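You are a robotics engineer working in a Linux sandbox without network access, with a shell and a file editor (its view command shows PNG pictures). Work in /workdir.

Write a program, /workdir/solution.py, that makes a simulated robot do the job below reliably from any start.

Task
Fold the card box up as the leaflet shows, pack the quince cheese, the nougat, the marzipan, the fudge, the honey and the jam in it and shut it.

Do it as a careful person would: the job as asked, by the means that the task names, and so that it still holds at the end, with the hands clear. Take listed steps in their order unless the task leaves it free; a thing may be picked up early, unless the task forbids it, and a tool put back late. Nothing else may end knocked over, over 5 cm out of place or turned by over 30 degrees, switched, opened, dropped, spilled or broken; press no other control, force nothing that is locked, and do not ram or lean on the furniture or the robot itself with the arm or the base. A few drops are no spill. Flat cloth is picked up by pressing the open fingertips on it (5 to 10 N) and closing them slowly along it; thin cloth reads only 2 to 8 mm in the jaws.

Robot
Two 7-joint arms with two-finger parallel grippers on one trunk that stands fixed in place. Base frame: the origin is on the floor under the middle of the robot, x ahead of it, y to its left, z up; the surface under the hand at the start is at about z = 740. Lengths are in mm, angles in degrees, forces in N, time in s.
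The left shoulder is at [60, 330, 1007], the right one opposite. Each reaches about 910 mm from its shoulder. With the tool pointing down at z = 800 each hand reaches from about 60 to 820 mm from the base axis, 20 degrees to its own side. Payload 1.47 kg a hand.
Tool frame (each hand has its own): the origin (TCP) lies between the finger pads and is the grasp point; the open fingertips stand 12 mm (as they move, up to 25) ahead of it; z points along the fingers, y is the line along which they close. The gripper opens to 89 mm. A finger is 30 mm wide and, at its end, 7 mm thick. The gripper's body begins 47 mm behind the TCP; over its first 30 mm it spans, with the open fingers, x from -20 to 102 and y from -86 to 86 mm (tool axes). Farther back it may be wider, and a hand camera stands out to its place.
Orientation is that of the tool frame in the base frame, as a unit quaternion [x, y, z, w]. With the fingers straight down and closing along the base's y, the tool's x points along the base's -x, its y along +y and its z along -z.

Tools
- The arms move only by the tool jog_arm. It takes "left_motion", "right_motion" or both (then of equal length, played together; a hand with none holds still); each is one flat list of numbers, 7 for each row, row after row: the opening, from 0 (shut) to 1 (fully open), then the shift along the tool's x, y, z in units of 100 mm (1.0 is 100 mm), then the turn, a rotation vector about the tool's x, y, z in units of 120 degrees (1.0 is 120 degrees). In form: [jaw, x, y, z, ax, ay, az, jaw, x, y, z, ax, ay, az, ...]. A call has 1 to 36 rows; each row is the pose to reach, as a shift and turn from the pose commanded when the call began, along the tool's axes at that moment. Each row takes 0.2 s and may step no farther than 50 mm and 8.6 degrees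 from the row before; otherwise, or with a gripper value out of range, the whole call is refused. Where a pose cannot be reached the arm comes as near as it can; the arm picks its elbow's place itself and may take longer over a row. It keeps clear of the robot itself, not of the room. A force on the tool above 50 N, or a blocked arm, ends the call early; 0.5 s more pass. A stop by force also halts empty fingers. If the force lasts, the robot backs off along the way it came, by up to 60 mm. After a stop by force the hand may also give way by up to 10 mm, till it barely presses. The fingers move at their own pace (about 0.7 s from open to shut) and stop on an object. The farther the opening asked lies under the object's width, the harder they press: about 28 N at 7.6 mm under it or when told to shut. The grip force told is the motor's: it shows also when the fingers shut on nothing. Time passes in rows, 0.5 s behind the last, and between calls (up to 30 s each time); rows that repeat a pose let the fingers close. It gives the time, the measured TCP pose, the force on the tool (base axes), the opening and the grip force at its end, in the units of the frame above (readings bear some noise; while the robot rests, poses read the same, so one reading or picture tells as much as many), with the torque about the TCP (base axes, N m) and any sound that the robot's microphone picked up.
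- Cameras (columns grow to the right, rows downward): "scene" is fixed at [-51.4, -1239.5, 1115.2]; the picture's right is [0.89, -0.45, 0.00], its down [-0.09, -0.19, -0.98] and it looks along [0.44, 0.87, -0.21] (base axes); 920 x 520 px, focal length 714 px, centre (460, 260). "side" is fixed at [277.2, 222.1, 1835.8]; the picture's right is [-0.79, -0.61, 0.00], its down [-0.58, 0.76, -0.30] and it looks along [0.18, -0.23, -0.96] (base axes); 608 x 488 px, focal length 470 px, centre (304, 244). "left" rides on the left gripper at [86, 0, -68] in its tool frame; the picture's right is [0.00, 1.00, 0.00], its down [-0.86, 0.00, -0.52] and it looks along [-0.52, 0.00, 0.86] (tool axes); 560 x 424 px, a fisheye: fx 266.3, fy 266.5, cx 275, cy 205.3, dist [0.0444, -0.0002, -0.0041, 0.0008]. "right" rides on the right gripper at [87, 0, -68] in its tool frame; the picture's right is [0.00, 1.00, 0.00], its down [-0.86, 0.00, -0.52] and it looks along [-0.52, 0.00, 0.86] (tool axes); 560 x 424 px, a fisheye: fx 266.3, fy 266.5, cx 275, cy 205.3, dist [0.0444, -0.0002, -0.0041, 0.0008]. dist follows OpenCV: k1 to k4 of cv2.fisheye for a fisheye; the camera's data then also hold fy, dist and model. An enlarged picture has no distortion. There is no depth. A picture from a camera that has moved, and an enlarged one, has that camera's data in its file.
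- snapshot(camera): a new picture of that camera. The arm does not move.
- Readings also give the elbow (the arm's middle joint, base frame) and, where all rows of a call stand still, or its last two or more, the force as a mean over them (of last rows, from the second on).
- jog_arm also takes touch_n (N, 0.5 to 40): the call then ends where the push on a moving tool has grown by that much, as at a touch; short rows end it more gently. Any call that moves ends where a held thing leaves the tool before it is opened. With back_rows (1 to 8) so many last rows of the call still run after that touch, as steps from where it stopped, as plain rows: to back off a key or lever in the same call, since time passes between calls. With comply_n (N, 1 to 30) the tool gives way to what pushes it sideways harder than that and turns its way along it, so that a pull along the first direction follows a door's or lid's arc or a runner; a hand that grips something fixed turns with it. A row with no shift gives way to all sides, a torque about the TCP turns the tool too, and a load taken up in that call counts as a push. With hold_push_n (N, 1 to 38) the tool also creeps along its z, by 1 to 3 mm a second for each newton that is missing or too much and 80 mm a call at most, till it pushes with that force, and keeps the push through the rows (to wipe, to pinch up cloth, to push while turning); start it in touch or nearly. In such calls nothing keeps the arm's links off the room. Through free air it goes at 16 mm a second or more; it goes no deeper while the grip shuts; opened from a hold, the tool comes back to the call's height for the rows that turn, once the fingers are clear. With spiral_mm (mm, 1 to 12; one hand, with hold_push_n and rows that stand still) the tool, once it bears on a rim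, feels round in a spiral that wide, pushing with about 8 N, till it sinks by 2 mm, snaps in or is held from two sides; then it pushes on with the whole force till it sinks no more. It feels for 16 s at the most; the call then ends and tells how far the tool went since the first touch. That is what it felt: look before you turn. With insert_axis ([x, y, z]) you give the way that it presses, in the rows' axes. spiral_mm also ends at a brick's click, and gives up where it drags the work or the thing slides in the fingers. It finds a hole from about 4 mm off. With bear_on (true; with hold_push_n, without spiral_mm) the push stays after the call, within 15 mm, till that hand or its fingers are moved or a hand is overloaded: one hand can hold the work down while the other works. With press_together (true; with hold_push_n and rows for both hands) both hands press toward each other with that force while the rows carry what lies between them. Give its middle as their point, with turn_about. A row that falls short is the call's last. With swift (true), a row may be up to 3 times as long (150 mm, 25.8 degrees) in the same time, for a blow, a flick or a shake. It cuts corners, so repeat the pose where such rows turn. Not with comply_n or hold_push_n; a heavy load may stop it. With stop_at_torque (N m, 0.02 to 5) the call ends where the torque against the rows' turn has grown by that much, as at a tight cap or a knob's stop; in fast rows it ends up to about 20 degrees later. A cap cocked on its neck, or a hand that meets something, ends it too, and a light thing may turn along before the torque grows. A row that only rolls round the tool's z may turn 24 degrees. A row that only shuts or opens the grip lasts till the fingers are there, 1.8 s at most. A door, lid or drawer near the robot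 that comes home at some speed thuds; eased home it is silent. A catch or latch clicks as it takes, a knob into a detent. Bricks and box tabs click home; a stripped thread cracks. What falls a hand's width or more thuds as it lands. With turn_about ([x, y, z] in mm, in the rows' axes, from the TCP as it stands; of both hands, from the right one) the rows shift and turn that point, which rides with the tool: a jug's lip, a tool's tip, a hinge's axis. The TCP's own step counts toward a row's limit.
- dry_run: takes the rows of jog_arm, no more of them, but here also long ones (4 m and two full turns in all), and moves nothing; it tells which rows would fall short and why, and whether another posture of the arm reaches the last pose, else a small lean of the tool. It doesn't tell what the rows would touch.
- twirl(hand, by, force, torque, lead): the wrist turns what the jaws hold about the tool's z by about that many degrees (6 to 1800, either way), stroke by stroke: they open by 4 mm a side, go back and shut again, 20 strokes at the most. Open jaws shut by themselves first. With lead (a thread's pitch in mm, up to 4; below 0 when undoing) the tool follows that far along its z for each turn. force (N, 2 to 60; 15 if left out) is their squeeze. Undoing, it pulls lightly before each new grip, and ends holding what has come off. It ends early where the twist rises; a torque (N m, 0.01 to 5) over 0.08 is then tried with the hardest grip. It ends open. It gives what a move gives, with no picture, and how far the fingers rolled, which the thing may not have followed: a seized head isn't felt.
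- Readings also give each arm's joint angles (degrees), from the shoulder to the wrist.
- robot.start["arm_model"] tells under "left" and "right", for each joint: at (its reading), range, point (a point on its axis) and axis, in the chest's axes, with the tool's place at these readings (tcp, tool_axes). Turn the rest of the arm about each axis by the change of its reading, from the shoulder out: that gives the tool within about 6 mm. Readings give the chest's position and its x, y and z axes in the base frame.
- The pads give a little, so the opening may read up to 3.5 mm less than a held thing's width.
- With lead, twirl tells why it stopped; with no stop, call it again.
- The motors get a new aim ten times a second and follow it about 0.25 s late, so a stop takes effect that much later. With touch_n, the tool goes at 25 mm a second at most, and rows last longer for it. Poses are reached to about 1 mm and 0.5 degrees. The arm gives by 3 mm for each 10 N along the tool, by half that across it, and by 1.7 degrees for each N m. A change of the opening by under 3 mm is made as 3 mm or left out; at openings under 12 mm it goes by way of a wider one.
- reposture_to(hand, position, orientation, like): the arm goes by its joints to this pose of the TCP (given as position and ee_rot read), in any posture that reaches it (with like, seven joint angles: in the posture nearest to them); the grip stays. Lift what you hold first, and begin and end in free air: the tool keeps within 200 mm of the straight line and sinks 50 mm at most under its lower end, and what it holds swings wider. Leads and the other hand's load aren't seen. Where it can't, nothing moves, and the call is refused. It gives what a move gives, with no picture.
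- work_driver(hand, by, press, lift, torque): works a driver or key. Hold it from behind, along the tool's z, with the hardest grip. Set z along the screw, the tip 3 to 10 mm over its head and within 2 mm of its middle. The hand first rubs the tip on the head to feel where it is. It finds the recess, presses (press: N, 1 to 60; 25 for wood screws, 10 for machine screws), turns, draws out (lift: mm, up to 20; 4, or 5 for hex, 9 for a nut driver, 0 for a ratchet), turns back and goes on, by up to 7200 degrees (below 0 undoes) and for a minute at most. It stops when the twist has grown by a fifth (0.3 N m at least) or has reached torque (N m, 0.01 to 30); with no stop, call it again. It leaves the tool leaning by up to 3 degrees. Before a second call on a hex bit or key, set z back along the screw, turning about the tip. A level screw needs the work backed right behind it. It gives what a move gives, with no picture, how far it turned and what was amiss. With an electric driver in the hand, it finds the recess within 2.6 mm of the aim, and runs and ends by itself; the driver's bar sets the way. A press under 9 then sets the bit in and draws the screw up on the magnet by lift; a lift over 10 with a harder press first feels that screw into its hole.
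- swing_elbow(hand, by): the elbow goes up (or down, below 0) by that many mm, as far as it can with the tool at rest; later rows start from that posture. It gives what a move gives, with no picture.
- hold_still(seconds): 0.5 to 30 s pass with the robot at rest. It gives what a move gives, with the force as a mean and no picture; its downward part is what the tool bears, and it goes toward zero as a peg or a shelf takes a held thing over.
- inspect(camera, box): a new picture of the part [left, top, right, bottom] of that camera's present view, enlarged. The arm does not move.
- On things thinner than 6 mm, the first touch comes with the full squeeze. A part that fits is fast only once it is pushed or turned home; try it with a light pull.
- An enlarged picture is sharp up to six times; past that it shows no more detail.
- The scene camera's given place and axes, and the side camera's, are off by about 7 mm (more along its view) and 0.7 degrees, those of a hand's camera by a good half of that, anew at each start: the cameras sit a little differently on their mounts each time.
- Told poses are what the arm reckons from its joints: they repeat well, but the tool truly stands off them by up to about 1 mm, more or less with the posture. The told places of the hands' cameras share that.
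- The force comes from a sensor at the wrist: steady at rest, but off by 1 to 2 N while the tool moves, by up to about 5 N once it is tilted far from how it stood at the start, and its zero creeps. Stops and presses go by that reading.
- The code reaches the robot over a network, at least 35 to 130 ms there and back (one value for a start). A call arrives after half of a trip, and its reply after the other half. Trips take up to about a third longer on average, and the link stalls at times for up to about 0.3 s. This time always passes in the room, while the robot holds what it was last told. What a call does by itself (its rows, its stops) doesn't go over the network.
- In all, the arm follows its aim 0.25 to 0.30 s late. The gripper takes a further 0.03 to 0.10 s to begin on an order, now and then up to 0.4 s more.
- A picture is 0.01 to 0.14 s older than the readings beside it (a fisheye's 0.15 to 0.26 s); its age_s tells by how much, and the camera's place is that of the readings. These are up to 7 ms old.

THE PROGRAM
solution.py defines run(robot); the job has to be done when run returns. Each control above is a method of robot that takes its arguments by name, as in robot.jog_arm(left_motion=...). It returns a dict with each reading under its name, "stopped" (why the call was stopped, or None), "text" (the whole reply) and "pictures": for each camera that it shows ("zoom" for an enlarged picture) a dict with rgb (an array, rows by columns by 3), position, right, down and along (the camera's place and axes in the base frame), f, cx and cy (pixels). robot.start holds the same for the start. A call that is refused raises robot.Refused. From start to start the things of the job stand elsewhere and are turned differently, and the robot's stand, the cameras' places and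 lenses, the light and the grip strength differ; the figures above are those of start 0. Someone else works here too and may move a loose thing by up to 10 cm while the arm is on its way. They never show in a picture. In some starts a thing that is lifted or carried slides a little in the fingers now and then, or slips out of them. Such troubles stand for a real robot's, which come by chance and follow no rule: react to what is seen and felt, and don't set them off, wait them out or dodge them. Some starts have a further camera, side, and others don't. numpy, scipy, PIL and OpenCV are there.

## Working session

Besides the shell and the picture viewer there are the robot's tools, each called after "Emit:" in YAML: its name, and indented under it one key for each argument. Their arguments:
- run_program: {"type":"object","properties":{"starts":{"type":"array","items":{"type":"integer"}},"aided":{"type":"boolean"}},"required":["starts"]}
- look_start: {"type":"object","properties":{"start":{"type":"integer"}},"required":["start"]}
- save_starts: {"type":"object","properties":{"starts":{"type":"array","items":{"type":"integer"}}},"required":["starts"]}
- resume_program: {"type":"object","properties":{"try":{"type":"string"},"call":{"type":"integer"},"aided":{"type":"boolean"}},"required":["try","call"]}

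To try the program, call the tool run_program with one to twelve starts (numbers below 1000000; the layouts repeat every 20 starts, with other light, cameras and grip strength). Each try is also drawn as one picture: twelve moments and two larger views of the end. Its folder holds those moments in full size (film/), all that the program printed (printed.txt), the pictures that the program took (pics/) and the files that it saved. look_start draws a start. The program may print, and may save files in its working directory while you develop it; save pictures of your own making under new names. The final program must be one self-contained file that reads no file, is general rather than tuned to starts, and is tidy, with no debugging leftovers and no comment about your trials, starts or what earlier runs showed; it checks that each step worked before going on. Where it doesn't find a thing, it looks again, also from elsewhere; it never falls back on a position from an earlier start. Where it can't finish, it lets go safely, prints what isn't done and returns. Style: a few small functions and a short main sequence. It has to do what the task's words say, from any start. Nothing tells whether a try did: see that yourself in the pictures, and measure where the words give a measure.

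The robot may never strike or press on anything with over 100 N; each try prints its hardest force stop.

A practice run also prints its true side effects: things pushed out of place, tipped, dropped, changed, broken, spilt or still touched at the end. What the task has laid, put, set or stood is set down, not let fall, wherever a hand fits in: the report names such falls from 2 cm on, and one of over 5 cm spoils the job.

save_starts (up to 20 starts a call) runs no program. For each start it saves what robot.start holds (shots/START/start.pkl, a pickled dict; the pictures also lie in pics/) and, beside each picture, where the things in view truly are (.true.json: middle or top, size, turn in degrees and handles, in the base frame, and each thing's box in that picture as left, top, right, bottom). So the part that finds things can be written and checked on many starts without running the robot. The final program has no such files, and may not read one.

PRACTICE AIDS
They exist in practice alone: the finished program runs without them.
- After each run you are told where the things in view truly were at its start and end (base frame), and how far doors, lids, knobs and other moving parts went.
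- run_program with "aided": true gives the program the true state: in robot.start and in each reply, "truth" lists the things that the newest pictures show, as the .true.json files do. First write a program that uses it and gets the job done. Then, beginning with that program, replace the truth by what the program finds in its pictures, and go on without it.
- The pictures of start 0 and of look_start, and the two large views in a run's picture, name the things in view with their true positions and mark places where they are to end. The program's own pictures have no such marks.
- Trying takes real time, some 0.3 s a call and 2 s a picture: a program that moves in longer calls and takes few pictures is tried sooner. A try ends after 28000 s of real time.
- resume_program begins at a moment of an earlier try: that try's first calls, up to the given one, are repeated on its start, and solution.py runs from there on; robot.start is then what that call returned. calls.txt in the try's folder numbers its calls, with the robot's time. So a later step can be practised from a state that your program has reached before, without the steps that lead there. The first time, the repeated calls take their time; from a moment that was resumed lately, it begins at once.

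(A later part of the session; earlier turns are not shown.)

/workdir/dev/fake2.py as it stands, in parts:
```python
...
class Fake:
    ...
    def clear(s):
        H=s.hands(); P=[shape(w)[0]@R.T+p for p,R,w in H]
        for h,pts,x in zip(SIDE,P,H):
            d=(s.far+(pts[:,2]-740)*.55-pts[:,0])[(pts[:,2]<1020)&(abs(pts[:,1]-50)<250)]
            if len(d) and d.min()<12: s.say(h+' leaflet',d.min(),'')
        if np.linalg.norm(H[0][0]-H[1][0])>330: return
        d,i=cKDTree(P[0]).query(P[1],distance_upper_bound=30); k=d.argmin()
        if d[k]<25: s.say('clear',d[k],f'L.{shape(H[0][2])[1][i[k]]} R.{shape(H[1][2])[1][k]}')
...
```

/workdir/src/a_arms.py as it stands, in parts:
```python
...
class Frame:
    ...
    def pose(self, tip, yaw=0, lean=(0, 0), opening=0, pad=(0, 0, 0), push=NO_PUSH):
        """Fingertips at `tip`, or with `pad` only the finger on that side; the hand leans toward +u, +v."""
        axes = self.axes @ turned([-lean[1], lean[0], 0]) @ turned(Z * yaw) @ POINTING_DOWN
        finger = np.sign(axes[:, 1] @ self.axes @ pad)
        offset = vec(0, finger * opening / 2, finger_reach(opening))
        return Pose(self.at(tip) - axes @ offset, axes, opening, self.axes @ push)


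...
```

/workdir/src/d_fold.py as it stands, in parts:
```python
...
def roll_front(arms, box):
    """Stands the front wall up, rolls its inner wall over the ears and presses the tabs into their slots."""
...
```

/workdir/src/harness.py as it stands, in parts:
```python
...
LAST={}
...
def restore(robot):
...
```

```bash
cd /workdir; for r in runs/08[01]_*; do echo -n "$(basename $r | cut -c10-): "; grep -B1 "slide_box" $r/log.txt | grep -E "take_front|slide_box" | sed -E 's/.*R:/ /' | cut -c1-28 | tr '\n' '|'; echo; done; for r in runs/08[01]_*; do echo -n "$(basename $r | cut -c10-): "; grep -B1 -A1 -m1 "press_tabs" $r/log.txt | sed -E 's/^#[0-9]+ t[0-9]+ [a-z_]+:[0-9]+ \| \([-0-9,]+\)y-?[0-9]+//; s/L:.*R://' | cut -c1-60 | tr '\n' ';'; grep -E "^LOOK.*fw=" $r/log.txt | head -1 | cut -d' ' -f4,5 | sed -E 's/box\([-0-9.]+,[-0-9.]+,/z/'; done
```

```text
80:  w10 | w10 | w10 | w10 |
81:  w10 | w10 | w10 | w10 |
84:  w10 | w10 | w10 | w10 |
85:  w10 | w10 | w10 | w10 |
86:  w10 | w10 | w10 | w10 |
89:  w10 | w10 | w10 | w10 |
91:  w10 | w10 | w10 | w10 |
92:  w10 | w10 | w10 | w10 |
95:  w10 | w10 | w10 | w10 |
96:  w10 | w10 | w10 | w10 |
98:  w10 | w10 | w10 | w10 |
99:  w10 | w10 | w10 | w10 |
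102:  w10 | w10 | w10 | w10 |
103:  w10 | w10 | w10 | w10 |
105:  w10 | w10 | w10 | w10 |
107:  w10 | w10 | w10 | w10 |
108:  w10 | w10 | w10 | w10 |
110:  w10 | w10 | e(2,-0,3)F(1,-1,6)w10 | w10 stopped in row 4 (right| w10 | w10 |
113:  w10 | w10 | w10 | w10 |
115:  w10 | w10 | w10 | w10 |
116:  w10 | w10 | w10 | w10 |
117:  w10 | w10 | w10 | F(-1,1,1)w10 |
118: 
119:  w10 | w10 | w10 | w10 |
80:  iw=57 | e(1,1,4)F(-2,-2,12)w19 ; iw=67 wt=94 | e(1,3,1)F(3,5,0)w24 ; iw=85 wt=82 | e(-1,3,-1)F(2,4,-2)w20 ;z740.0)y1.8 err(2.7,0.1)
81:  fw=89 iw=57 wt=98 | e(1,2,4)F(-2,-1,12)w19 ; iw=84 wt=82 | e(1,3,0)F(3,3,0)w20 ; iw=109 wt=72 | e(1,1,-1)F(3,2,-2)w9 ;z739.9)y-0.7 err(-0.4,1.1)
84:  fw=89 iw=57 wt=98 | e(1,2,3)F(-1,-1,10)w20 ; iw=64 wt=96 | e(1,4,-0)F(1,7,-0)w25 ;  | e(-0,5,-1)F(0,10,-3)w24 ;z740.2)y0.8 err(2.0,0.8)
85:  fw=89 iw=56 | e(0,0,4)F(-3,-3,11)w20 ; iw=68 wt=93 | e(1,2,1)F(4,4,-1)w24 ; iw=106 wt=70 | F(1,1,0)w13 ;z740.1)y-0.8 err(0.3,-0.9)
86:  iw=58 Lfe=90 | e(1,1,2)F(-0,-0,10)w20 ; iw=84 wt=82 | e(0,1,-1)F(2,2,1)w20 ; iw=108 wt=72 | e(-0,-0,-2)F(1,2,-2)w9 ;z740.1)y-1.2 err(2.2,0.1)
89:  fw=89 iw=58 Lfe=90 Rfe=90 | e(1,1,3)F(-0,-2,9)w19 ; iw=66 wt=95 | e(1,3,1)F(2,4,-1)w24 ; iw=99 wt=73 | e(-0,2,-0)F(3,4,-2)w15 ;z740.2)y-2.5 err(3.6,-0.5)
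91:  iw=53 | e(1,1,3)F(-0,-2,10)w21 ; fw=89 iw=63 Lfe=90 Rfe=90 wt=96 | e(2,2,2)F(0,1,4)w24 ; iw=66 | e(0,5,1)F(1,6,-1)w24 ;z740.2)y-0.6 err(-0.5,-1.2)
92:  iw=61 | F(-3,0,2)w20 ; iw=84 wt=82 | e(1,1,1)F(1,2,0)w20 ; fw=90 iw=108 wt=72 | F(2,2,-3)w9 ;z740.0)y0.4 err(-0.4,-0.1)
95:  iw=58 Rfe=90 | e(1,0,3)F(-2,-2,10)w20 ; iw=80 wt=85 | e(1,1,1)F(2,3,1)w21 ; fw=90 iw=108 wt=72 | w9 ;z740.3)y-1.5 err(0.6,-1.0)
96:  fw=89 iw=57 | e(1,1,4)F(-1,-2,12)w19 ; iw=85 wt=81 | e(1,2,-0)F(1,3,1)w20 ; iw=109 wt=72 | F(1,3,-1)w9 ;z741.4)y-3.3 err(0.5,0.6)
98:  fw=90 iw=55 Lfe=91 | e(1,0,4)F(-2,-4,13)w20 ; iw=64 Rfe=90 wt=96 | e(2,2,1)F(3,2,1)w25 ; iw=92 wt=77 | e(1,2,-0)F(2,3,-4)w18 ;z739.1)y-4.0 err(0.0,-0.5)
99:  iw=57 | e(-0,1,5)F(0,1,7)w19 ; iw=74 wt=89 | e(-0,3,0)F(3,2,0)w22 ; fw=90 iw=108 wt=70 | e(-1,1,-1)F(2,2,-3)w11 ;z740.2)y-1.7 err(3.5,0.3)
102:  fw=89 iw=57 | e(1,0,4)F(-2,-3,11)w20 ; iw=75 Lfe=90 wt=88 | e(2,2,1)F(2,2,3)w22 ; iw=91 wt=78 | e(0,3,0)F(2,4,0)w18 ;z740.5)y1.4 err(0.3,-0.9)
103:  fw=89 iw=59 | e(0,1,3)F(-0,0,6)w19 ; iw=64 | e(0,4,-0)F(1,7,-0)w25 ; wt=95 | e(-1,6,-1)F(0,11,-4)w24 ;z739.4)y3.3 err(-1.1,0.8)
105:  iw=60 | e(0,2,-0)F(0,3,3)w20 ; iw=84 wt=82 | e(-0,2,-0)F(0,4,-2)w20 ; iw=109 wt=72 | e(-1,1,-2)F(1,3,-4)w9 ;z740.0)y3.6 err(-0.5,0.2)
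107:  iw=56 | e(1,2,4)F(-1,-1,10)w20 ; iw=76 wt=88 | e(1,3,1)F(2,4,-0)w22 ; fw=90 iw=108 wt=72 | F(0,2,-2)w9 ;z740.2)y-2.4 err(0.7,1.3)
108:  iw=60 Lfe=90 Rfe=90 | e(1,1,4)F(1,3,5)w18 ; iw=75 wt=88 | e(0,3,0)F(2,4,-1)w22 ; iw=108 wt=72 | F(0,1,-2)w9 ;z740.6)y0.5 err(-0.8,-0.4)
110:  fw=89 iw=60 wt=98 | e(1,2,3)F(-1,1,9)w19 ; iw=85 wt=81 | e(0,2,1)F(1,3,1)w20 ; iw=109 wt=71 | e(-1,1,-1)F(-0,2,-2)w9 ;z739.3)y-0.3 err(2.3,1.1)
113:  iw=60 Lfe=90 | e(1,0,3)F(-1,-4,12)w18 ; iw=76 wt=88 | e(1,2,-0)F(2,3,-1)w22 ; fw=90 iw=109 wt=72 | e(0,0,-2)F(1,1,-3)w9 ;z740.3)y2.1 err(-1.2,1.2)
115:  iw=57 | e(1,1,3)F(-0,-1,9)w20 ; iw=65 Lfe=90 Rfe=90 wt=95 | e(1,3,1)F(1,3,2)w24 ; iw=83 wt=83 | e(0,4,0)F(2,6,-2)w20 ;z740.1)y3.0 err(0.3,-1.0)
116:  fw=89 iw=62 | e(1,0,5)F(-3,-2,13)w17 ; iw=77 wt=87 | e(0,3,0)F(2,5,2)w22 ; iw=108 wt=72 | F(-0,2,-2)w9 ;z740.1)y0.4 err(1.5,1.1)
117:  iw=53 | e(0,2,4)F(-2,0,11)w20 ; fw=89 iw=63 Lfe=90 Rfe=90 wt=97 | e(1,3,1)F(3,5,-1)w24 ;  | e(-0,6,0)F(0,10,-3)w24 ;z740.1)y-2.2 err(1.0,-0.1)
118:  fw=89 iw=58 wt=98 | e(0,1,2)F(-1,0,8)w20 ; iw=64 wt=96 | e(0,4,0)F(1,6,-2)w25 ;  | w24 stopped in row 3 (left hand): the force on the tool ;z739.8)y0.3 err(0.2,0.2)
119:  iw=54 | e(0,1,5)F(-2,-2,12)w20 ; iw=63 Lfe=90 Rfe=90 wt=96 | e(0,3,2)F(3,3,2)w24 ;  | e(-1,6,0)F(3,8,-3)w24 ;z739.8)y1.9 err(1.1,-0.9)
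```

```bash
cd /workdir; cat dev/state.py; cat src/exp.py; python3 dev/state.py 081_start118 233; cat > src/exp.py <<'E'
def press_tabs(arms, box):
    def go(*stages):
        for inward, z, opening in stages:
            arms.go({'right': box.pose((0, inward - 91.5, z), 180, opening=opening, pad=-V)}, 30)
    go((-3, 20, 27), (-3, 12, 31), (-3, 8, 31), (-2, 8, 22), (0, 9, 14), (3, 10, 8))
def experiment(robot):
    b=restore(robot); LAST.clear()
    roll_front(b.arms,b.box)
E
dev/mk exp
```

```text
# state.py RUN_start CALL -> src/state.py (bench state saved at the LOOK with that call number)
import sys,base64,zlib
RUN,call=sys.argv[1],int(sys.argv[2])
exec(open('/workdir/dev/off.py').read())
f=f'/workdir/runs/{RUN}/states.pkl'
if os.path.exists(f): s=pickle.load(open(f,'rb'))[call]
else:
    S=pickle.load(open(f'/workdir/runs/{RUN}/shots.pkl','rb')); k=[x for x in S if x[0]<=call][-2:]
    cams={x[2]:Camera(x[5][3],x[5][4]) for x in k}
    b=Bench.__new__(Bench); b.box=tbox(S[0][4]); b.map=grid(vec(470,-20,740),750,MAP_STEP)
    b.map_table([Picture(x[3],cams[x[2]]) for x in S[:12]]); T=k[-1][4]; x=k[-1][5]
    s=dict(box=(x[0].tolist(),float(x[1]),dict(x[2])),locked=set(),sweets={n:([*T[n]['centre'][:2],740.],float(T[n]['yaw']+90*(SWEETS[n][0]==BAR)),{}) for n in SWEETS},room=b.room.astype(np.int16),near=float(b.near),far=float(b.far),cams={h:(c.mount,c.table_tint) for h,c in cams.items()})
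print({k:v for k,v in s.items() if k in('box','near','far','locked')})
open('/workdir/src/state.py','w').write('STATE='+repr(base64.b64encode(zlib.compress(pickle.dumps(s))).decode())+'\n')

LIMIT[0]=1500
def experiment(robot):
    b=restore(robot); shut(b)
{'box': ([368.7217127750583, -0.07951280316860021, 739.8413601349979], 0.40469705017225216, {('side', 1): 86, ('side', -1): 86, ('ear', 1, -1): 80, ('ear', -1, -1): 80, 'rim': np.float64(71.07244251708022)}, ()), 'near': 182.0, 'far': 566.0}
```

Emit:
resume_program:
  try: "081_start118"
  call: 233
  aided: true

```text
start 118: the program ran to its end; ended at 477 s after 23 calls; force stops 0; side effects: sweets box is still touched; sweets box front is still touched; sweets box inner is still touched; picture: runs/082_start118/film.png
truly, at the start (base frame, mm): card box middle [370.0, -184.0, 741.0], turned 6.0 degrees; quince cheese middle [352.0, 354.0, 750.0], turned -180.0 degrees; card box inside top [370.0, -183.0, 743.0], turned 6.0 degrees; nougat middle [293.0, 295.0, 749.0], turned -99.0 degrees; marzipan middle [463.0, 258.0, 749.0], turned 67.0 degrees; fudge middle [259.0, -434.0, 750.0], turned 31.0 degrees; honey middle [555.0, -362.0, 751.0], turned 21.0 degrees; jam middle [414.0, -471.0, 751.0], turned -158.0 degrees; card box right lid wing middle [466.0, 60.0, 741.0], turned to 0.0 degrees (shut 90.0, open 0.0); card box lid middle [345.0, 44.0, 741.0], turned to 0.0 degrees (shut 90.0, open 0.0); card box right back ear middle [489.0, -54.0, 741.0], turned to 0.0 degrees (shut 90.0, open 0.0); leaflet middle [680.0, -34.0, 873.0], turned -82.0 degrees; card box lid flap middle [334.0, 151.0, 741.0], turned to 0.0 degrees (shut 90.0, open 0.0); card box back wall middle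 [357.0, -68.0, 741.0], turned to -0.0 degrees (shut 90.0, open 0.0); card box front wall middle [383.0, -301.0, 741.0], turned to -0.0 degrees (shut 90.0, open 0.0); card box wall top middle [386.0, -330.0, 741.0], turned to -0.0 degrees (shut 90.0, open 0.0)
truly, at the end (base frame, mm): card box middle [369.0, 0.0, 742.0], turned 0.0 degrees; quince cheese middle [356.0, 430.0, 750.0], turned 90.0 degrees; card box inside top [369.0, 2.0, 743.0], turned 0.0 degrees; nougat middle [272.0, 490.0, 749.0], turned -180.0 degrees; marzipan middle [464.0, 429.0, 749.0], turned 0.0 degrees; fudge middle [259.0, -434.0, 750.0], turned 31.0 degrees; honey middle [555.0, -362.0, 751.0], turned 21.0 degrees; jam middle [414.0, -471.0, 751.0], turned -158.0 degrees; card box inner wall middle [369.0, -77.0, 769.0], turned to 65.5 degrees (shut 90.0, open 0.0); card box front wall middle [369.0, -92.0, 767.0], turned to 88.8 degrees (shut 90.0, open 0.0); card box wall top middle [369.0, -89.0, 792.0], turned to 94.8 degrees (shut 90.0, open 0.0); card box back wall middle [368.0, 118.0, 741.0], turned to 0.0 degrees (shut 90.0, open 0.0); card box right front ear middle [447.0, -88.0, 767.0], turned to 89.5 degrees (shut 90.0, open 0.0); card box left front ear middle [292.0, -89.0, 767.0], turned to 89.5 degrees (shut 90.0, open 0.0); card box right back ear middle [480.0, 117.0, 767.0], turned to -11.0 degrees (shut 90.0, open 0.0); card box left back ear middle [256.0, 116.0, 767.0], turned to -10.5 degrees (shut 90.0, open 0.0)
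truly, parts that move: card box right lid wing turns from 90 (shut) to 0 (open) degrees: 0 at the start, 0 to 0.1 on the way, 0.1 at the end; card box lid turns from 90 (shut) to 0 (open) degrees: 0 at the start, 0 to 0 on the way, -0 at the end; card box right back ear turns from 90 (shut) to 0 (open) degrees: 0 at the start, -25.7 to 0 on the way, -11 at the end; card box lid flap turns from 90 (shut) to 0 (open) degrees: 0 at the start, 0 to 0 on the way, 0 at the end; card box back wall turns from 90 (shut) to 0 (open) degrees: -0 at the start, -0 to -0 on the way, 0 at the end; card box front wall turns from 90 (shut) to 0 (open) degrees: -0 at the start, -0 to 88.8 on the way, 88.8 at the end; card box wall top turns from 90 (shut) to 0 (open) degrees: -0 at the start, -0 to 115 on the way, 94.8 at the end; card box inner wall turns from 90 (shut) to 0 (open) degrees: -0 at the start, -0 to 65.5 on the way, 65.5 at the end
```

```bash
cd /workdir; tail -10 runs/082_start118/log.txt | cut -c1-160
cat > src/exp.py <<'E'
def press_tabs(arms, box):
    def go(*stages):
        for inward, z, opening in stages:
            LAST.clear(); LAST.update({n:t['now'] for n,t in TRUTH.items() if 'now' in t and 'inner' not in n and 'top' not in n and 'front wall' not in n})
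            arms.go({'right': box.pose((0, inward - 91.5, z), 180, opening=opening, pad=-V)}, 30)
    go((-3, 26, 28), (-3, 24, 36), (-3, 12, 38), (-3, 6, 38), (-3, 6, 31), (-2, 9, 22), (0, 12, 14), (3, 13, 8), (3,10,0), (3,17,0), (-4,12,14))
def experiment(robot):
    b=restore(robot); LAST.clear()
    roll_front(b.arms,b.box)
E
dev/mk exp
```

```text
#14 t467 roll_front:921 | (369,0)y0 iw=8 wt=80 | L:F(-2,1,31)w0 R:e(-1,1,-1)F(1,-1,1)w44 
#15 t468 roll_front:921 | (369,0)y0 wt=94 | L:F(-2,1,31)w0 R:e(-1,1,-1)F(0,-2,4)w37 
#16 t469 roll_front:921 | (369,0)y0 fw=88 iw=26 wt=97 | L:F(-1,0,30)w0 R:e(-1,1,1)F(-2,-1,6)w29 
#17 t470 roll_front:921 | (369,0)y0 iw=60 | L:F(-1,-1,30)w0 R:e(-0,1,3)F(-2,-3,10)w19 
#18 t471 press_tabs:1495 | (369,0)y0 iw=52 | L:F(-1,-1,30)w0 R:e(0,1,1)F(0,0,4)w28 
#19 t473 press_tabs:1495 | (369,0)y0  | L:F(-2,-1,30)w0 R:e(0,2,2)F(0,1,2)w32 
#20 t474 press_tabs:1495 | (369,0)y0 iw=56 | L:F(-2,-1,31)w0 R:e(-0,1,2)F(0,2,2)w32 
#21 t475 press_tabs:1495 | (369,0)y0 iw=62 | L:F(-1,-1,30)w0 R:e(-0,2,0)F(0,3,1)w26 
#22 t476 press_tabs:1495 | (369,0)y0 iw=64 wt=96 | L:F(-1,-1,30)w0 R:e(-0,4,-0)F(1,8,-0)w25 
#23 t477 press_tabs:1495 | (369,0)y0  | L:F(-1,-2,29)w0 R:e(-0,4,-1)F(2,9,-3)w25 
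```

Emit:
resume_program:
  try: "081_start118"
  call: 233
  aided: true

```text
start 118: the program ran to its end; ended at 486 s after 31 calls; force stops 0; side effects: sweets box is still touched; sweets box front is still touched; sweets box inner is still touched; picture: runs/083_start118/film.png
truly, at the start (base frame, mm): card box middle [370.0, -184.0, 741.0], turned 6.0 degrees; quince cheese middle [352.0, 354.0, 750.0], turned -180.0 degrees; card box inside top [370.0, -183.0, 743.0], turned 6.0 degrees; nougat middle [293.0, 295.0, 749.0], turned -99.0 degrees; marzipan middle [463.0, 258.0, 749.0], turned 67.0 degrees; fudge middle [259.0, -434.0, 750.0], turned 31.0 degrees; honey middle [555.0, -362.0, 751.0], turned 21.0 degrees; jam middle [414.0, -471.0, 751.0], turned -158.0 degrees; card box right lid wing middle [466.0, 60.0, 741.0], turned to 0.0 degrees (shut 90.0, open 0.0); card box lid middle [345.0, 44.0, 741.0], turned to 0.0 degrees (shut 90.0, open 0.0); card box right back ear middle [489.0, -54.0, 741.0], turned to 0.0 degrees (shut 90.0, open 0.0); leaflet middle [680.0, -34.0, 873.0], turned -82.0 degrees; card box lid flap middle [334.0, 151.0, 741.0], turned to 0.0 degrees (shut 90.0, open 0.0); card box back wall middle [357.0, -68.0, 741.0], turned to -0.0 degrees (shut 90.0, open 0.0); card box front wall middle [383.0, -301.0, 741.0], turned to -0.0 degrees (shut 90.0, open 0.0); card box wall top middle [386.0, -330.0, 741.0], turned to -0.0 degrees (shut 90.0, open 0.0)
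truly, at the end (base frame, mm): card box middle [369.0, -2.0, 744.0], turned 0.0 degrees; quince cheese middle [356.0, 430.0, 750.0], turned 90.0 degrees; card box inside top [369.0, 0.0, 745.0], turned 0.0 degrees; nougat middle [272.0, 490.0, 749.0], turned -180.0 degrees; marzipan middle [464.0, 429.0, 749.0], turned 0.0 degrees; fudge middle [259.0, -434.0, 750.0], turned 31.0 degrees; honey middle [555.0, -362.0, 751.0], turned 21.0 degrees; jam middle [414.0, -471.0, 751.0], turned -158.0 degrees; card box inner wall middle [369.0, -82.0, 774.0], turned to 93.1 degrees (shut 90.0, open 0.0); card box front wall middle [369.0, -93.0, 771.0], turned to 88.9 degrees (shut 90.0, open 0.0); card box wall top middle [369.0, -90.0, 798.0], turned to 76.5 degrees (shut 90.0, open 0.0); card box back wall middle [368.0, 115.0, 741.0], turned to 1.3 degrees (shut 90.0, open 0.0); card box left front ear middle [292.0, -90.0, 771.0], turned to 89.6 degrees (shut 90.0, open 0.0); card box right front ear middle [447.0, -89.0, 771.0], turned to 89.6 degrees (shut 90.0, open 0.0); card box right back ear middle [480.0, 115.0, 766.0], turned to -11.0 degrees (shut 90.0, open 0.0); card box left back ear middle [257.0, 114.0, 766.0], turned to -10.5 degrees (shut 90.0, open 0.0)
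truly, parts that move: card box right lid wing turns from 90 (shut) to 0 (open) degrees: 0 at the start, 0 to 0.1 on the way, 0.1 at the end; card box lid turns from 90 (shut) to 0 (open) degrees: 0 at the start, 0 to 0 on the way, -0 at the end; card box right back ear turns from 90 (shut) to 0 (open) degrees: 0 at the start, -11.1 to 0 on the way, -11 at the end; card box lid flap turns from 90 (shut) to 0 (open) degrees: 0 at the start, 0 to 0 on the way, 0 at the end; card box back wall turns from 90 (shut) to 0 (open) degrees: -0 at the start, -0 to 2.9 on the way, 1.3 at the end; card box front wall turns from 90 (shut) to 0 (open) degrees: -0 at the start, -0 to 88.9 on the way, 88.9 at the end; card box wall top turns from 90 (shut) to 0 (open) degrees: -0 at the start, -0 to 97.9 on the way, 76.5 at the end; card box inner wall turns from 90 (shut) to 0 (open) degrees: 3.4 at the start, 3.4 to 93.1 on the way, 93.1 at the end
```

```bash
cd /workdir; tail -14 runs/083_start118/log.txt | cut -c1-160
```

```text
#17 t470 roll_front:921 | (369,1)y0 fw=86 wt=95 | L:F(-2,3,32)w0 R:e(-1,0,-2)F(0,-1,2)w37 
#18 t472 roll_front:921 | (369,1)y0 iw=24 wt=98 | L:F(-1,2,31)w0 R:e(-1,2,2)F(-3,-1,9)w30 
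#19 t473 roll_front:921 | (369,1)y0 fw=89 iw=56 | L:F(-2,3,32)w0 R:e(1,1,3)F(-2,-1,9)w20 
#20 t473 press_tabs:1496 | (369,1)y0 fw=89 iw=47 wt=97 | L:F(-2,2,32)w0 R:e(1,1,1)F(-0,1,3)w28 
#21 t475 press_tabs:1496 | (369,1)y0 fw=88 iw=41 wt=96 | L:F(-2,2,32)w0 R:F(0,0,2)w36 
#22 t476 press_tabs:1496 | (369,1)y0 fw=88 iw=49 wt=97 | L:F(-2,2,32)w0 R:F(-0,1,2)w36 
#23 t477 press_tabs:1496 | (369,1)y0 fw=88 iw=50 wt=97 | L:F(-2,2,32)w0 R:F(-0,2,1)w37 
#25 t479 press_tabs:1496 | (369,0)y0 fw=89 iw=56 wt=97 | L:F(-1,0,29)w0 R:e(-0,2,-1)F(1,4,0)w32 
#26 t481 press_tabs:1496 | (369,0)y0 TILT1 fw=89 iw=63 wt=97 | L:F(-2,1,32)w0 R:e(-0,2,-1)F(2,6,-6)w27 
#27 t482 press_tabs:1496 | (369,0)y0 TILT2 fw=89 iw=66 wt=94 | L:F(-2,1,33)w0 R:e(-1,4,-2)F(2,8,-6)w26 
#28 t483 press_tabs:1496 | (369,0)y0 TILT2 fw=89 iw=67 wt=94 | L:F(-2,1,33)w0 R:e(-1,4,-1)F(2,8,-7)w26 
#29 t483 press_tabs:1496 | (369,-2)y0 TILT1 fw=89 iw=69 wt=92 | L:F(-1,-2,30)w0 R:e(-1,6,-1)F(0,12,-5)w25 
#30 t485 press_tabs:1496 | (369,-2)y0 TILT3 bw=3 fw=89 iw=92 wt=77 | L:e(0,-1,1)F(-2,-2,32)w0 R:e(-1,3,-2)F(1,7,-6)w18 
#31 t486 press_tabs:1496 | (369,-2)y0 TILT1 bw=1 fw=89 iw=93 wt=76 | L:e(0,-1,0)F(-1,-2,30)w0 R:e(-1,2,-2)F(1,5,-5)w18 
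```

```bash
cd /workdir && wc -l src/*.py && cat src/d_fold.py
```

```text
  262 src/a_arms.py
  309 src/b_vision.py
  138 src/c_bench.py
  327 src/d_fold.py
  342 src/e_pack.py
    9 src/exp.py
  110 src/harness.py
    1 src/model.py
    1 src/state.py
 1499 total


# ---------------------------------------------------------------- moving the box

def feel_table(bench):
    """Touches the blank to learn the table's height."""
    arms, box = bench.arms, bench.box
    arms.travel('right', box.pose((0, -40, 100), -30))
    if not arms.go({'right': box.pose((0, -40, -20), -30)}, touch=3):
        raise Failed('the table was not felt')
    level = arms.measured('right').p[2] - finger_reach(0) - CARD
    bench.box = replace(box, origin=vec(*box.origin[:2], level))


def way_to(box, goal):
    return [box.toward(goal, part) for part in np.linspace(0, 1, 7)[1:]]


def is_at(box, goal):
    return np.linalg.norm(box.origin - goal.origin) < 20 and abs(box.yaw - goal.yaw) < 4


def slide_blank(arms, box, goal):
    """Slides the flat blank with a fingertip of each hand."""
    def tip(hand, frame, z=CARD, force=0):
        spot = (0, 250 if hand == 'left' else -40, z)
        return frame.pose(spot, SIDE[hand] * 60, lean=(0, SIDE[hand] * 8), push=-Z * force)

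    for hand in SIDE:
        arms.travel(hand, tip(hand, box, 100))
    arms.go({hand: tip(hand, box, 14) for hand in SIDE})
    arms.go({hand: tip(hand, box, force=10) for hand in SIDE}, 40)
    arms.go({hand: [tip(hand, frame, force=10) for frame in way_to(box, goal)] for hand in SIDE}, 60)
    arms.go({hand: [tip(hand, goal), tip(hand, goal, 20)] for hand in SIDE}, 40)


def front_grip(box, z=18, opening=0, force=0):
    return box.pose((0, -88, z), opening=opening, push=-Z * force)


def take_front(arms, box, force=0):
    """The right hand pinches the front wall, and presses the box down by it."""
    arms.travel('right', front_grip(box, 110))
    arms.go({'right': [front_grip(box, 80, 36), front_grip(box, 18, 36), *[front_grip(box)] * 4]}, 120)
    if not arms.holds('right'):
        raise Failed('the front wall was missed')
    arms.go({'right': front_grip(box, force=force)})


def slide_box(arms, box, goal):
    take_front(arms, box)
    arms.go({'right': [front_grip(frame) for frame in way_to(box, goal)]}, 60)


# ---------------------------------------------------------------- folding

def pin_down(arms, box, hand, spot, lean, force, yaw=180):
    """Presses the card on the table with shut fingers; returns the pose that does so."""
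    def tip(z, push=0):
        return box.pose((*spot, z), yaw, (0, lean), push=-Z * push)

    arms.travel(hand, tip(100))
    arms.go({hand: tip(14)})
    arms.go({hand: [tip(5.5), tip(5.5, 18)]}, 40)
    pin = Pose(arms.measured(hand).p, tip(0).axes, 0, -Z * 24)
    arms.go({hand: pin})
    pin.push = pin.push * force / max(arms.force(hand)[2], 21)
    arms.go({hand: pin})
    return pin


@dataclass
class Flap:
    """A panel that one hand folds up with its outer finger, while the other hand pins the card down."""
    arms: Arms
    box: Frame
    pin: Pose
    hinge: np.ndarray
    out: np.ndarray
    length: float
    hand: str
    yaw: float
    opening: float = 60

    def pad(self, reach, z, lean=5, push=NO_PUSH, opening=None):
        """The outer finger's pad this far out from the crease and this high."""
        return self.box.pose(self.hinge + self.out * reach + Z * z, self.yaw, self.out[:2] * lean,
                             self.opening if opening is None else opening, self.out, push)

    def behind(self, angle, radius, lean, force):
        """The pad on the back of the panel, which stands at that angle."""
        normal = arc(self.out, angle + 90)
        spot = radius * arc(self.out, angle) + (Z - normal) * CARD / 2
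        return self.pad(spot @ self.out, spot[2], lean, force * normal)

    def go(self, way, speed=60):
        """Goes this way, and braces the pinning hand against what it pushes with."""
        pins = [replace(self.pin, push=self.pin.push - 0.6 * pose.push * (1, 1, 0)) for pose in way]
        self.arms.go({self.hand: way, other_hand(self.hand): pins}, speed)

    def bend(self, *stages, speed=60):
        self.go([self.behind(*stage) for stage in stages], speed)

    def approach(self, stand_off=9):
        self.arms.travel(self.hand, self.pad(self.length + stand_off, 100))
        self.arms.go({self.hand: [self.pad(self.length + stand_off, z) for z in (40, 8)]})

    def lift(self, force, top=75, fade=(1, 0.75, 0.5, 0.25), lag=(0, 2, 6)):
        """Presses on the flat panel's edge, so that friction takes the edge up along its arc."""
        edge = self.pad(self.length, 0, push=-2 * Z - force * self.out)
        self.go([self.pad(self.length + 9, 0, push=-2 * Z), self.pad(self.length, 0, push=-2 * Z), edge], 40)
        offset = (self.arms.measured(self.hand).p - edge.p) @ self.box.axes @ self.out
        way = []
        for angle in [angle for angle in (0, 6, 12, 19, 26, 33, 40, 47, 54, 62, 75) if angle <= top]:
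            c, s = cos_sin(angle)
            push = (4 * min(1, angle / 12) * arc(self.out, angle + 90)
                    - force * np.interp(angle, (12, 28, 45, 75), fade) * arc(self.out, angle))
            height = self.length * s - np.interp(angle, (45, 62, 75), lag)
            way.append(self.pad(self.length * c + offset, height, push=push))
        self.go(way)

    def stand_up(self, angle, force=0):
        """Brings the panel from this angle to nearly upright."""
        self.approach()
        if angle < 30:
            self.lift(force)
        else:
            self.bend((angle - 15, self.length - 6, 5, 0), (75, self.length - 8, 5, 4))


def fold_side(arms, box, s):
    """Folds a side wall far over, so that it springs back to upright."""
    pin = pin_down(arms, box, 'left', (-s * 66, 35), 22, 30, 100 - s * 55)
    side = Flap(arms, box, pin, vec(s * 106.5, -10, 0), s * U, 51.5, 'right', -90)
    side.stand_up(box.folds.get(('side', s), 0), 18)
    side.bend((90, 38, 8, 6), (110, 38, 14, 6), (131, 40, 20, 6))
    side.bend((140, 42, 16, 14), (147, 42, 14, 14), speed=40)
    arms.wait(2)
    side.bend((147, 42, 14, 9))
    arms.wait(5)
    side.bend((130, 42, 14, 5), (105, 40, 12, 3), (75, 45, 8, 0), (55, 48, 8, 0), speed=80)


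def fold_ear(arms, box, hand, s, e, angle, seconds):
    """Sweeps an ear in with shut fingers, then opens them astride the side wall and bends the ear far over."""
    def sweep(angle, radius, z=7):
        c, n = cos_sin(angle)
        along, inward = vec(-s * n, e * c, 0), vec(-s * c, -e * n, 0)
        tip = vec(s * 106.5, e * 88, z) + radius * along - 16.5 * inward
        return box.pose(tip, e * (90 - s * (90 - max(angle, 0))), -8 * inward[:2])

    def astride(u, v, opening, z=20):
        return box.pose((s * u, e * (v + 15), z), e * 90, opening=opening, pad=-s * U)

    u, v = vec(106.5, 88) + vec(*cos_sin(angle)) @ [[1.5, 34], [-34, 1.5]]
    arms.travel(hand, sweep(-35, 46, 110))
    arms.go({hand: sweep(-35, 46)})
    arms.go({hand: [sweep(-10, 46), sweep(15, 46), sweep(35, 44), sweep(60, 36), sweep(80, 28, 9),
                    astride(82, 93, 10, 14), astride(84, 93, 25, 18), *[astride(84, 93, 50)] * 3]}, 80)
    arms.go({hand: [astride(86, 80, 50), astride(86, 78, 38), *[astride(86, 78, 26)] * 2,
                    astride(88, 62, 23), astride(u, v, 110 - u)]}, 80)
    arms.wait(seconds)
    arms.go({hand: [astride(86, 70, 25), astride(86, 88, 25), astride(86, 112, 25), astride(86, 112, 25, 110)]}, 80)
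    arms.go({hand: [astride(86, 112, 0, 110)] * 2})


def fold_front_ear(arms, box, s):
    pin_down(arms, box, 'left', (0, 60), 28, 28)
    fold_ear(arms, box, 'right', s, -1, 148, 2)


def fold_back_ear(arms, box, s):
    take_front(arms, box, 15)
    fold_ear(arms, box, 'left', s, 1, 164, 8)


def fold_inner_wall(arms, box):
    """Creases the front's inner wall beforehand, so that it will roll over the wall."""
    pin = pin_down(arms, box, 'left', (0, 60), 28, 32)
    inner = Flap(arms, box, pin, vec(0, -143.5, 0), -V, 53.5, 'right', 180, 86)
    if box.folds.get('rim', 0) < 30:
        inner.approach()
        inner.lift(20, fade=(1, 0.45, 0.2, 0), lag=(0, 1, 4))
        arms.rise('right', box.origin[2] + 110)
    inner.stand_up(max(33, box.folds.get('rim', 0)))
    inner.bend((90, 42, 10, 5), (110, 40, 16, 5), (128, 40, 20, 5))
    arms.wait(4)
    inner.bend((100, 40, 12, 3), (65, 45, 8, 0), (45, 48, 8, 0), speed=80)


def roll_front(arms, box):
    """Stands the front wall up, rolls its inner wall over the ears and presses the tabs into their slots."""
    def span(outer, inner, z, lean, push):
        """The outer finger `outer` mm inside the crease, the inner one at `inner` and height z."""
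        c, s = cos_sin(lean)
        return wall.pad(-outer, z - (inner - outer) * s / c, lean, vec(0, *push), (inner - outer) / c)

    pin = pin_down(arms, box, 'left', (0, 60), 28, 32)
    wall = Flap(arms, box, pin, vec(0, -91.5, 0), -V, 55, 'right', 180, 86)
    angle = box.folds.get('front', 0)
    if angle < 30:
        wall.approach(40)
        wall.lift(18, top=62)
    else:
        wall.approach(55 * cos_sin(angle)[0] - 38)
        wall.bend((angle - 10, 36, 5, 0), (70, 44, 8, 4))
    wall.go([wall.pad(15, 46, 12, vec(0, 5, 1)), wall.pad(5, 44, 20, 5 * V),
             *[wall.pad(5, 44, lean, 4 * V) for lean in (32, 45, 58)],
             *[wall.pad(5, 44, 58, 4 * V, opening) for opening in (76, 68, 68, 68, 68)]])
    for stage in ((-5, 34, 82, 44, (3, 0)), (-5, 36, 70, 33, (3, -2)), (-5, 35, 60, 24, (2, -4)),
                  (-4, 32, 50, 14, (2, -5)), (-3, 25, 38, 4, (2, -5)), (-2, 16, 26, 0, (1, -3))):
        wall.go([span(*stage)], 40)
    press_tabs(arms, box)


def press_tabs(arms, box):
    """Pinches the double wall low down, draws it up a little and eases off, till the tabs click home."""
    def go(*stages):
        arms.go({'right': [box.pose((0, inward - 91.5, z), 180, opening=opening, pad=-V)
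                           for inward, z, opening in stages]}, 30)

    clicks = arms.clicks
    go((-3, 20, 27), (-3, 12, 31), (-3, 8, 31), *[(-2, 8, 22)] * 2, *[(0, 9, 14)] * 2, *[(3, 10, 8)] * 2)
    for _ in range(6):
        go(*[(3, 10, 0)] * 3, *[(3, 13, 0)] * 2, *[(3, 17, 0)] * 2, (3, 12, 0))
        go(*[(-4, 12, 14)] * 3, *[(-6, 12, 18)] * 2)
        if arms.clicks > clicks:
            break
    go(*[(-12, 14, 30)] * 2)


def fold_wing(arms, box, s):
    pin = pin_down(arms, box, 'right', (-s * 55, 200), -25, 29)
    wing = Flap(arms, box, pin, vec(s * 102, 245, 0), s * U, 42.5, 'left', 270)
    wing.stand_up(box.folds.get(('wing', s), 0), 21)
    wing.bend((90, 29, 15, 5), (112, 29, 15, 8))
    arms.wait(2)
    wing.bend((100, 29, 15, 2), (80, 29, 15, 2), (45, 33, 12, 0), speed=80)


def fold_flap(arms, box):
    """Lifts the lid's flap, then bends it far over with shut fingers, so that it springs back to just past upright."""
    def shut_behind(angle, force=0, radius=35):
        normal = arc(V, angle + 90)
        tip = flap.hinge + radius * arc(V, angle) + (Z - normal) * CARD / 2 + 15 * V
        return box.pose(tip, 270, (0, 8), push=force * normal)

    pin = pin_down(arms, box, 'right', (0, 185), -30, 33)
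    flap = Flap(arms, box, pin, vec(0, 315.5, 0), V, 43, 'left', 180)
    flap.stand_up(box.folds.get('flap', 0), 24)
    flap.bend((90, 32, 15, 5), (112, 32, 15, 8))
    flap.bend((100, 32, 15, 2), (80, 32, 15, 2), (45, 34, 12, 0), speed=80)
    arms.rise('left', box.origin[2] + 110)
    beside = shut_behind(20, radius=52)
    arms.go({'left': [beside.shifted(70 * Z), beside]})
    flap.go([shut_behind(angle, 3) for angle in range(45, 155, 20)] + [shut_behind(165, 6)])
    arms.wait(7)
    flap.go([shut_behind(angle) for angle in (145, 125, 105, 85, 70)], 100)


def raise_lid(arms, box):
    """Lifts the lid by its flap, then pushes it over from below, so that the back wall stays well up."""
    hinge = vec(0, 91.5, CARD / 2)

    def at_flap(angle, opening, up=16, pull=0):
        tip = hinge + 224 * arc(V, angle) + up * arc(V, angle + 97)
        return box.pose(tip, 180, (0, -angle - 7), opening, push=pull * (arc(V, angle) + 0.4 * arc(V, angle + 90)))

    def under(tip, lean=50):
        return box.pose(tip, 180, (0, lean), 86, V)

    take_front(arms, box, 15)
    start = box.folds.get('back', 0)
    if start < 10:
        arms.travel('left', at_flap(0, 0, 110))
        arms.go({'left': [at_flap(0, 30, 80), at_flap(0, 30), *[at_flap(0, 0)] * 4]})
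        if not arms.holds('left'):
            raise Failed('the flap was missed')
        arms.go({'left': [at_flap(angle, 0, pull=3) for angle in range(8, 49, 8)]}, 120)
        arms.wait(3)
        arms.go({'left': [*[at_flap(angle, 0) for angle in (38, 30, 22, 14)],
                          *[at_flap(14, 40)] * 3, at_flap(14, 40, 55)]}, 150)
    else:
        arms.travel('left', under((0, 380, 200), 10))
    arms.go({'left': [under((0, 360, 100), 10), *[under((0, v, z), 45) for v, z in ((350, 40), (335, 14), (298, 14))]]})
    arms.go({'left': [*[under(hinge + 207 * arc(V, angle), 45) for angle in range(14, 45, 10)],
                      *[under(hinge + 205 * arc(V, angle)) for angle in range(54, 95, 10)],
                      under(hinge + 203 * arc(V, 105))]}, 120)
    arms.wait(7)
    arms.go({'left': [*[under(hinge + 205 * arc(V, angle)) for angle in range(95, 54, -10)],
                      under(hinge + 290 * arc(V, 50)), box.pose((0, 360, 220), 180, (0, 10), 60)]}, 150)


def crease(bench, action, name, expected, least, *which):
    """Folds one crease, till it rests at `least` degrees or more."""
    bench.attempt(lambda arms, box: action(arms, box, *which), lambda box: box.folds[name] >= least, {name: expected})


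def slide(bench, action, goal):
    if not is_at(bench.box, goal):
        bench.attempt(lambda arms, box: action(arms, box, goal), lambda box: is_at(box, goal), goal=goal)


def latch_front(bench):
    wall = dict.fromkeys(['front', 'rim', 'inner'], 90)
    bench.attempt(roll_front, lambda box: box.folds['front'] > 80 and box.folds['rim'] + box.folds['inner'] > 150, wall)
    bench.box = bench.box.folded(dict.fromkeys(bench.box.folds, 90))


def fold_tray(bench):
    for s in (1, -1):
        crease(bench, fold_side, ('side', s), 86, 70, s)
    for s in (1, -1):
        crease(bench, fold_front_ear, ('ear', s, -1), 80, 45, s)
    crease(bench, fold_inner_wall, 'rim', 65, 45)
    latch_front(bench)
    for s in (1, -1):
        crease(bench, fold_back_ear, ('ear', s, 1), 93, 45, s)


def fold_lid(bench):
    slide(bench, slide_box, bench.creasing_place)
    for s in (1, -1):
        crease(bench, fold_wing, ('wing', s), 63, 45, s)
    crease(bench, fold_flap, 'flap', 97, 88)
    bench.attempt(raise_lid, lambda box: box.folds['back'] >= 25, {'back': 37, 'lid': 6})
    slide(bench, slide_box, bench.packing_place)
```

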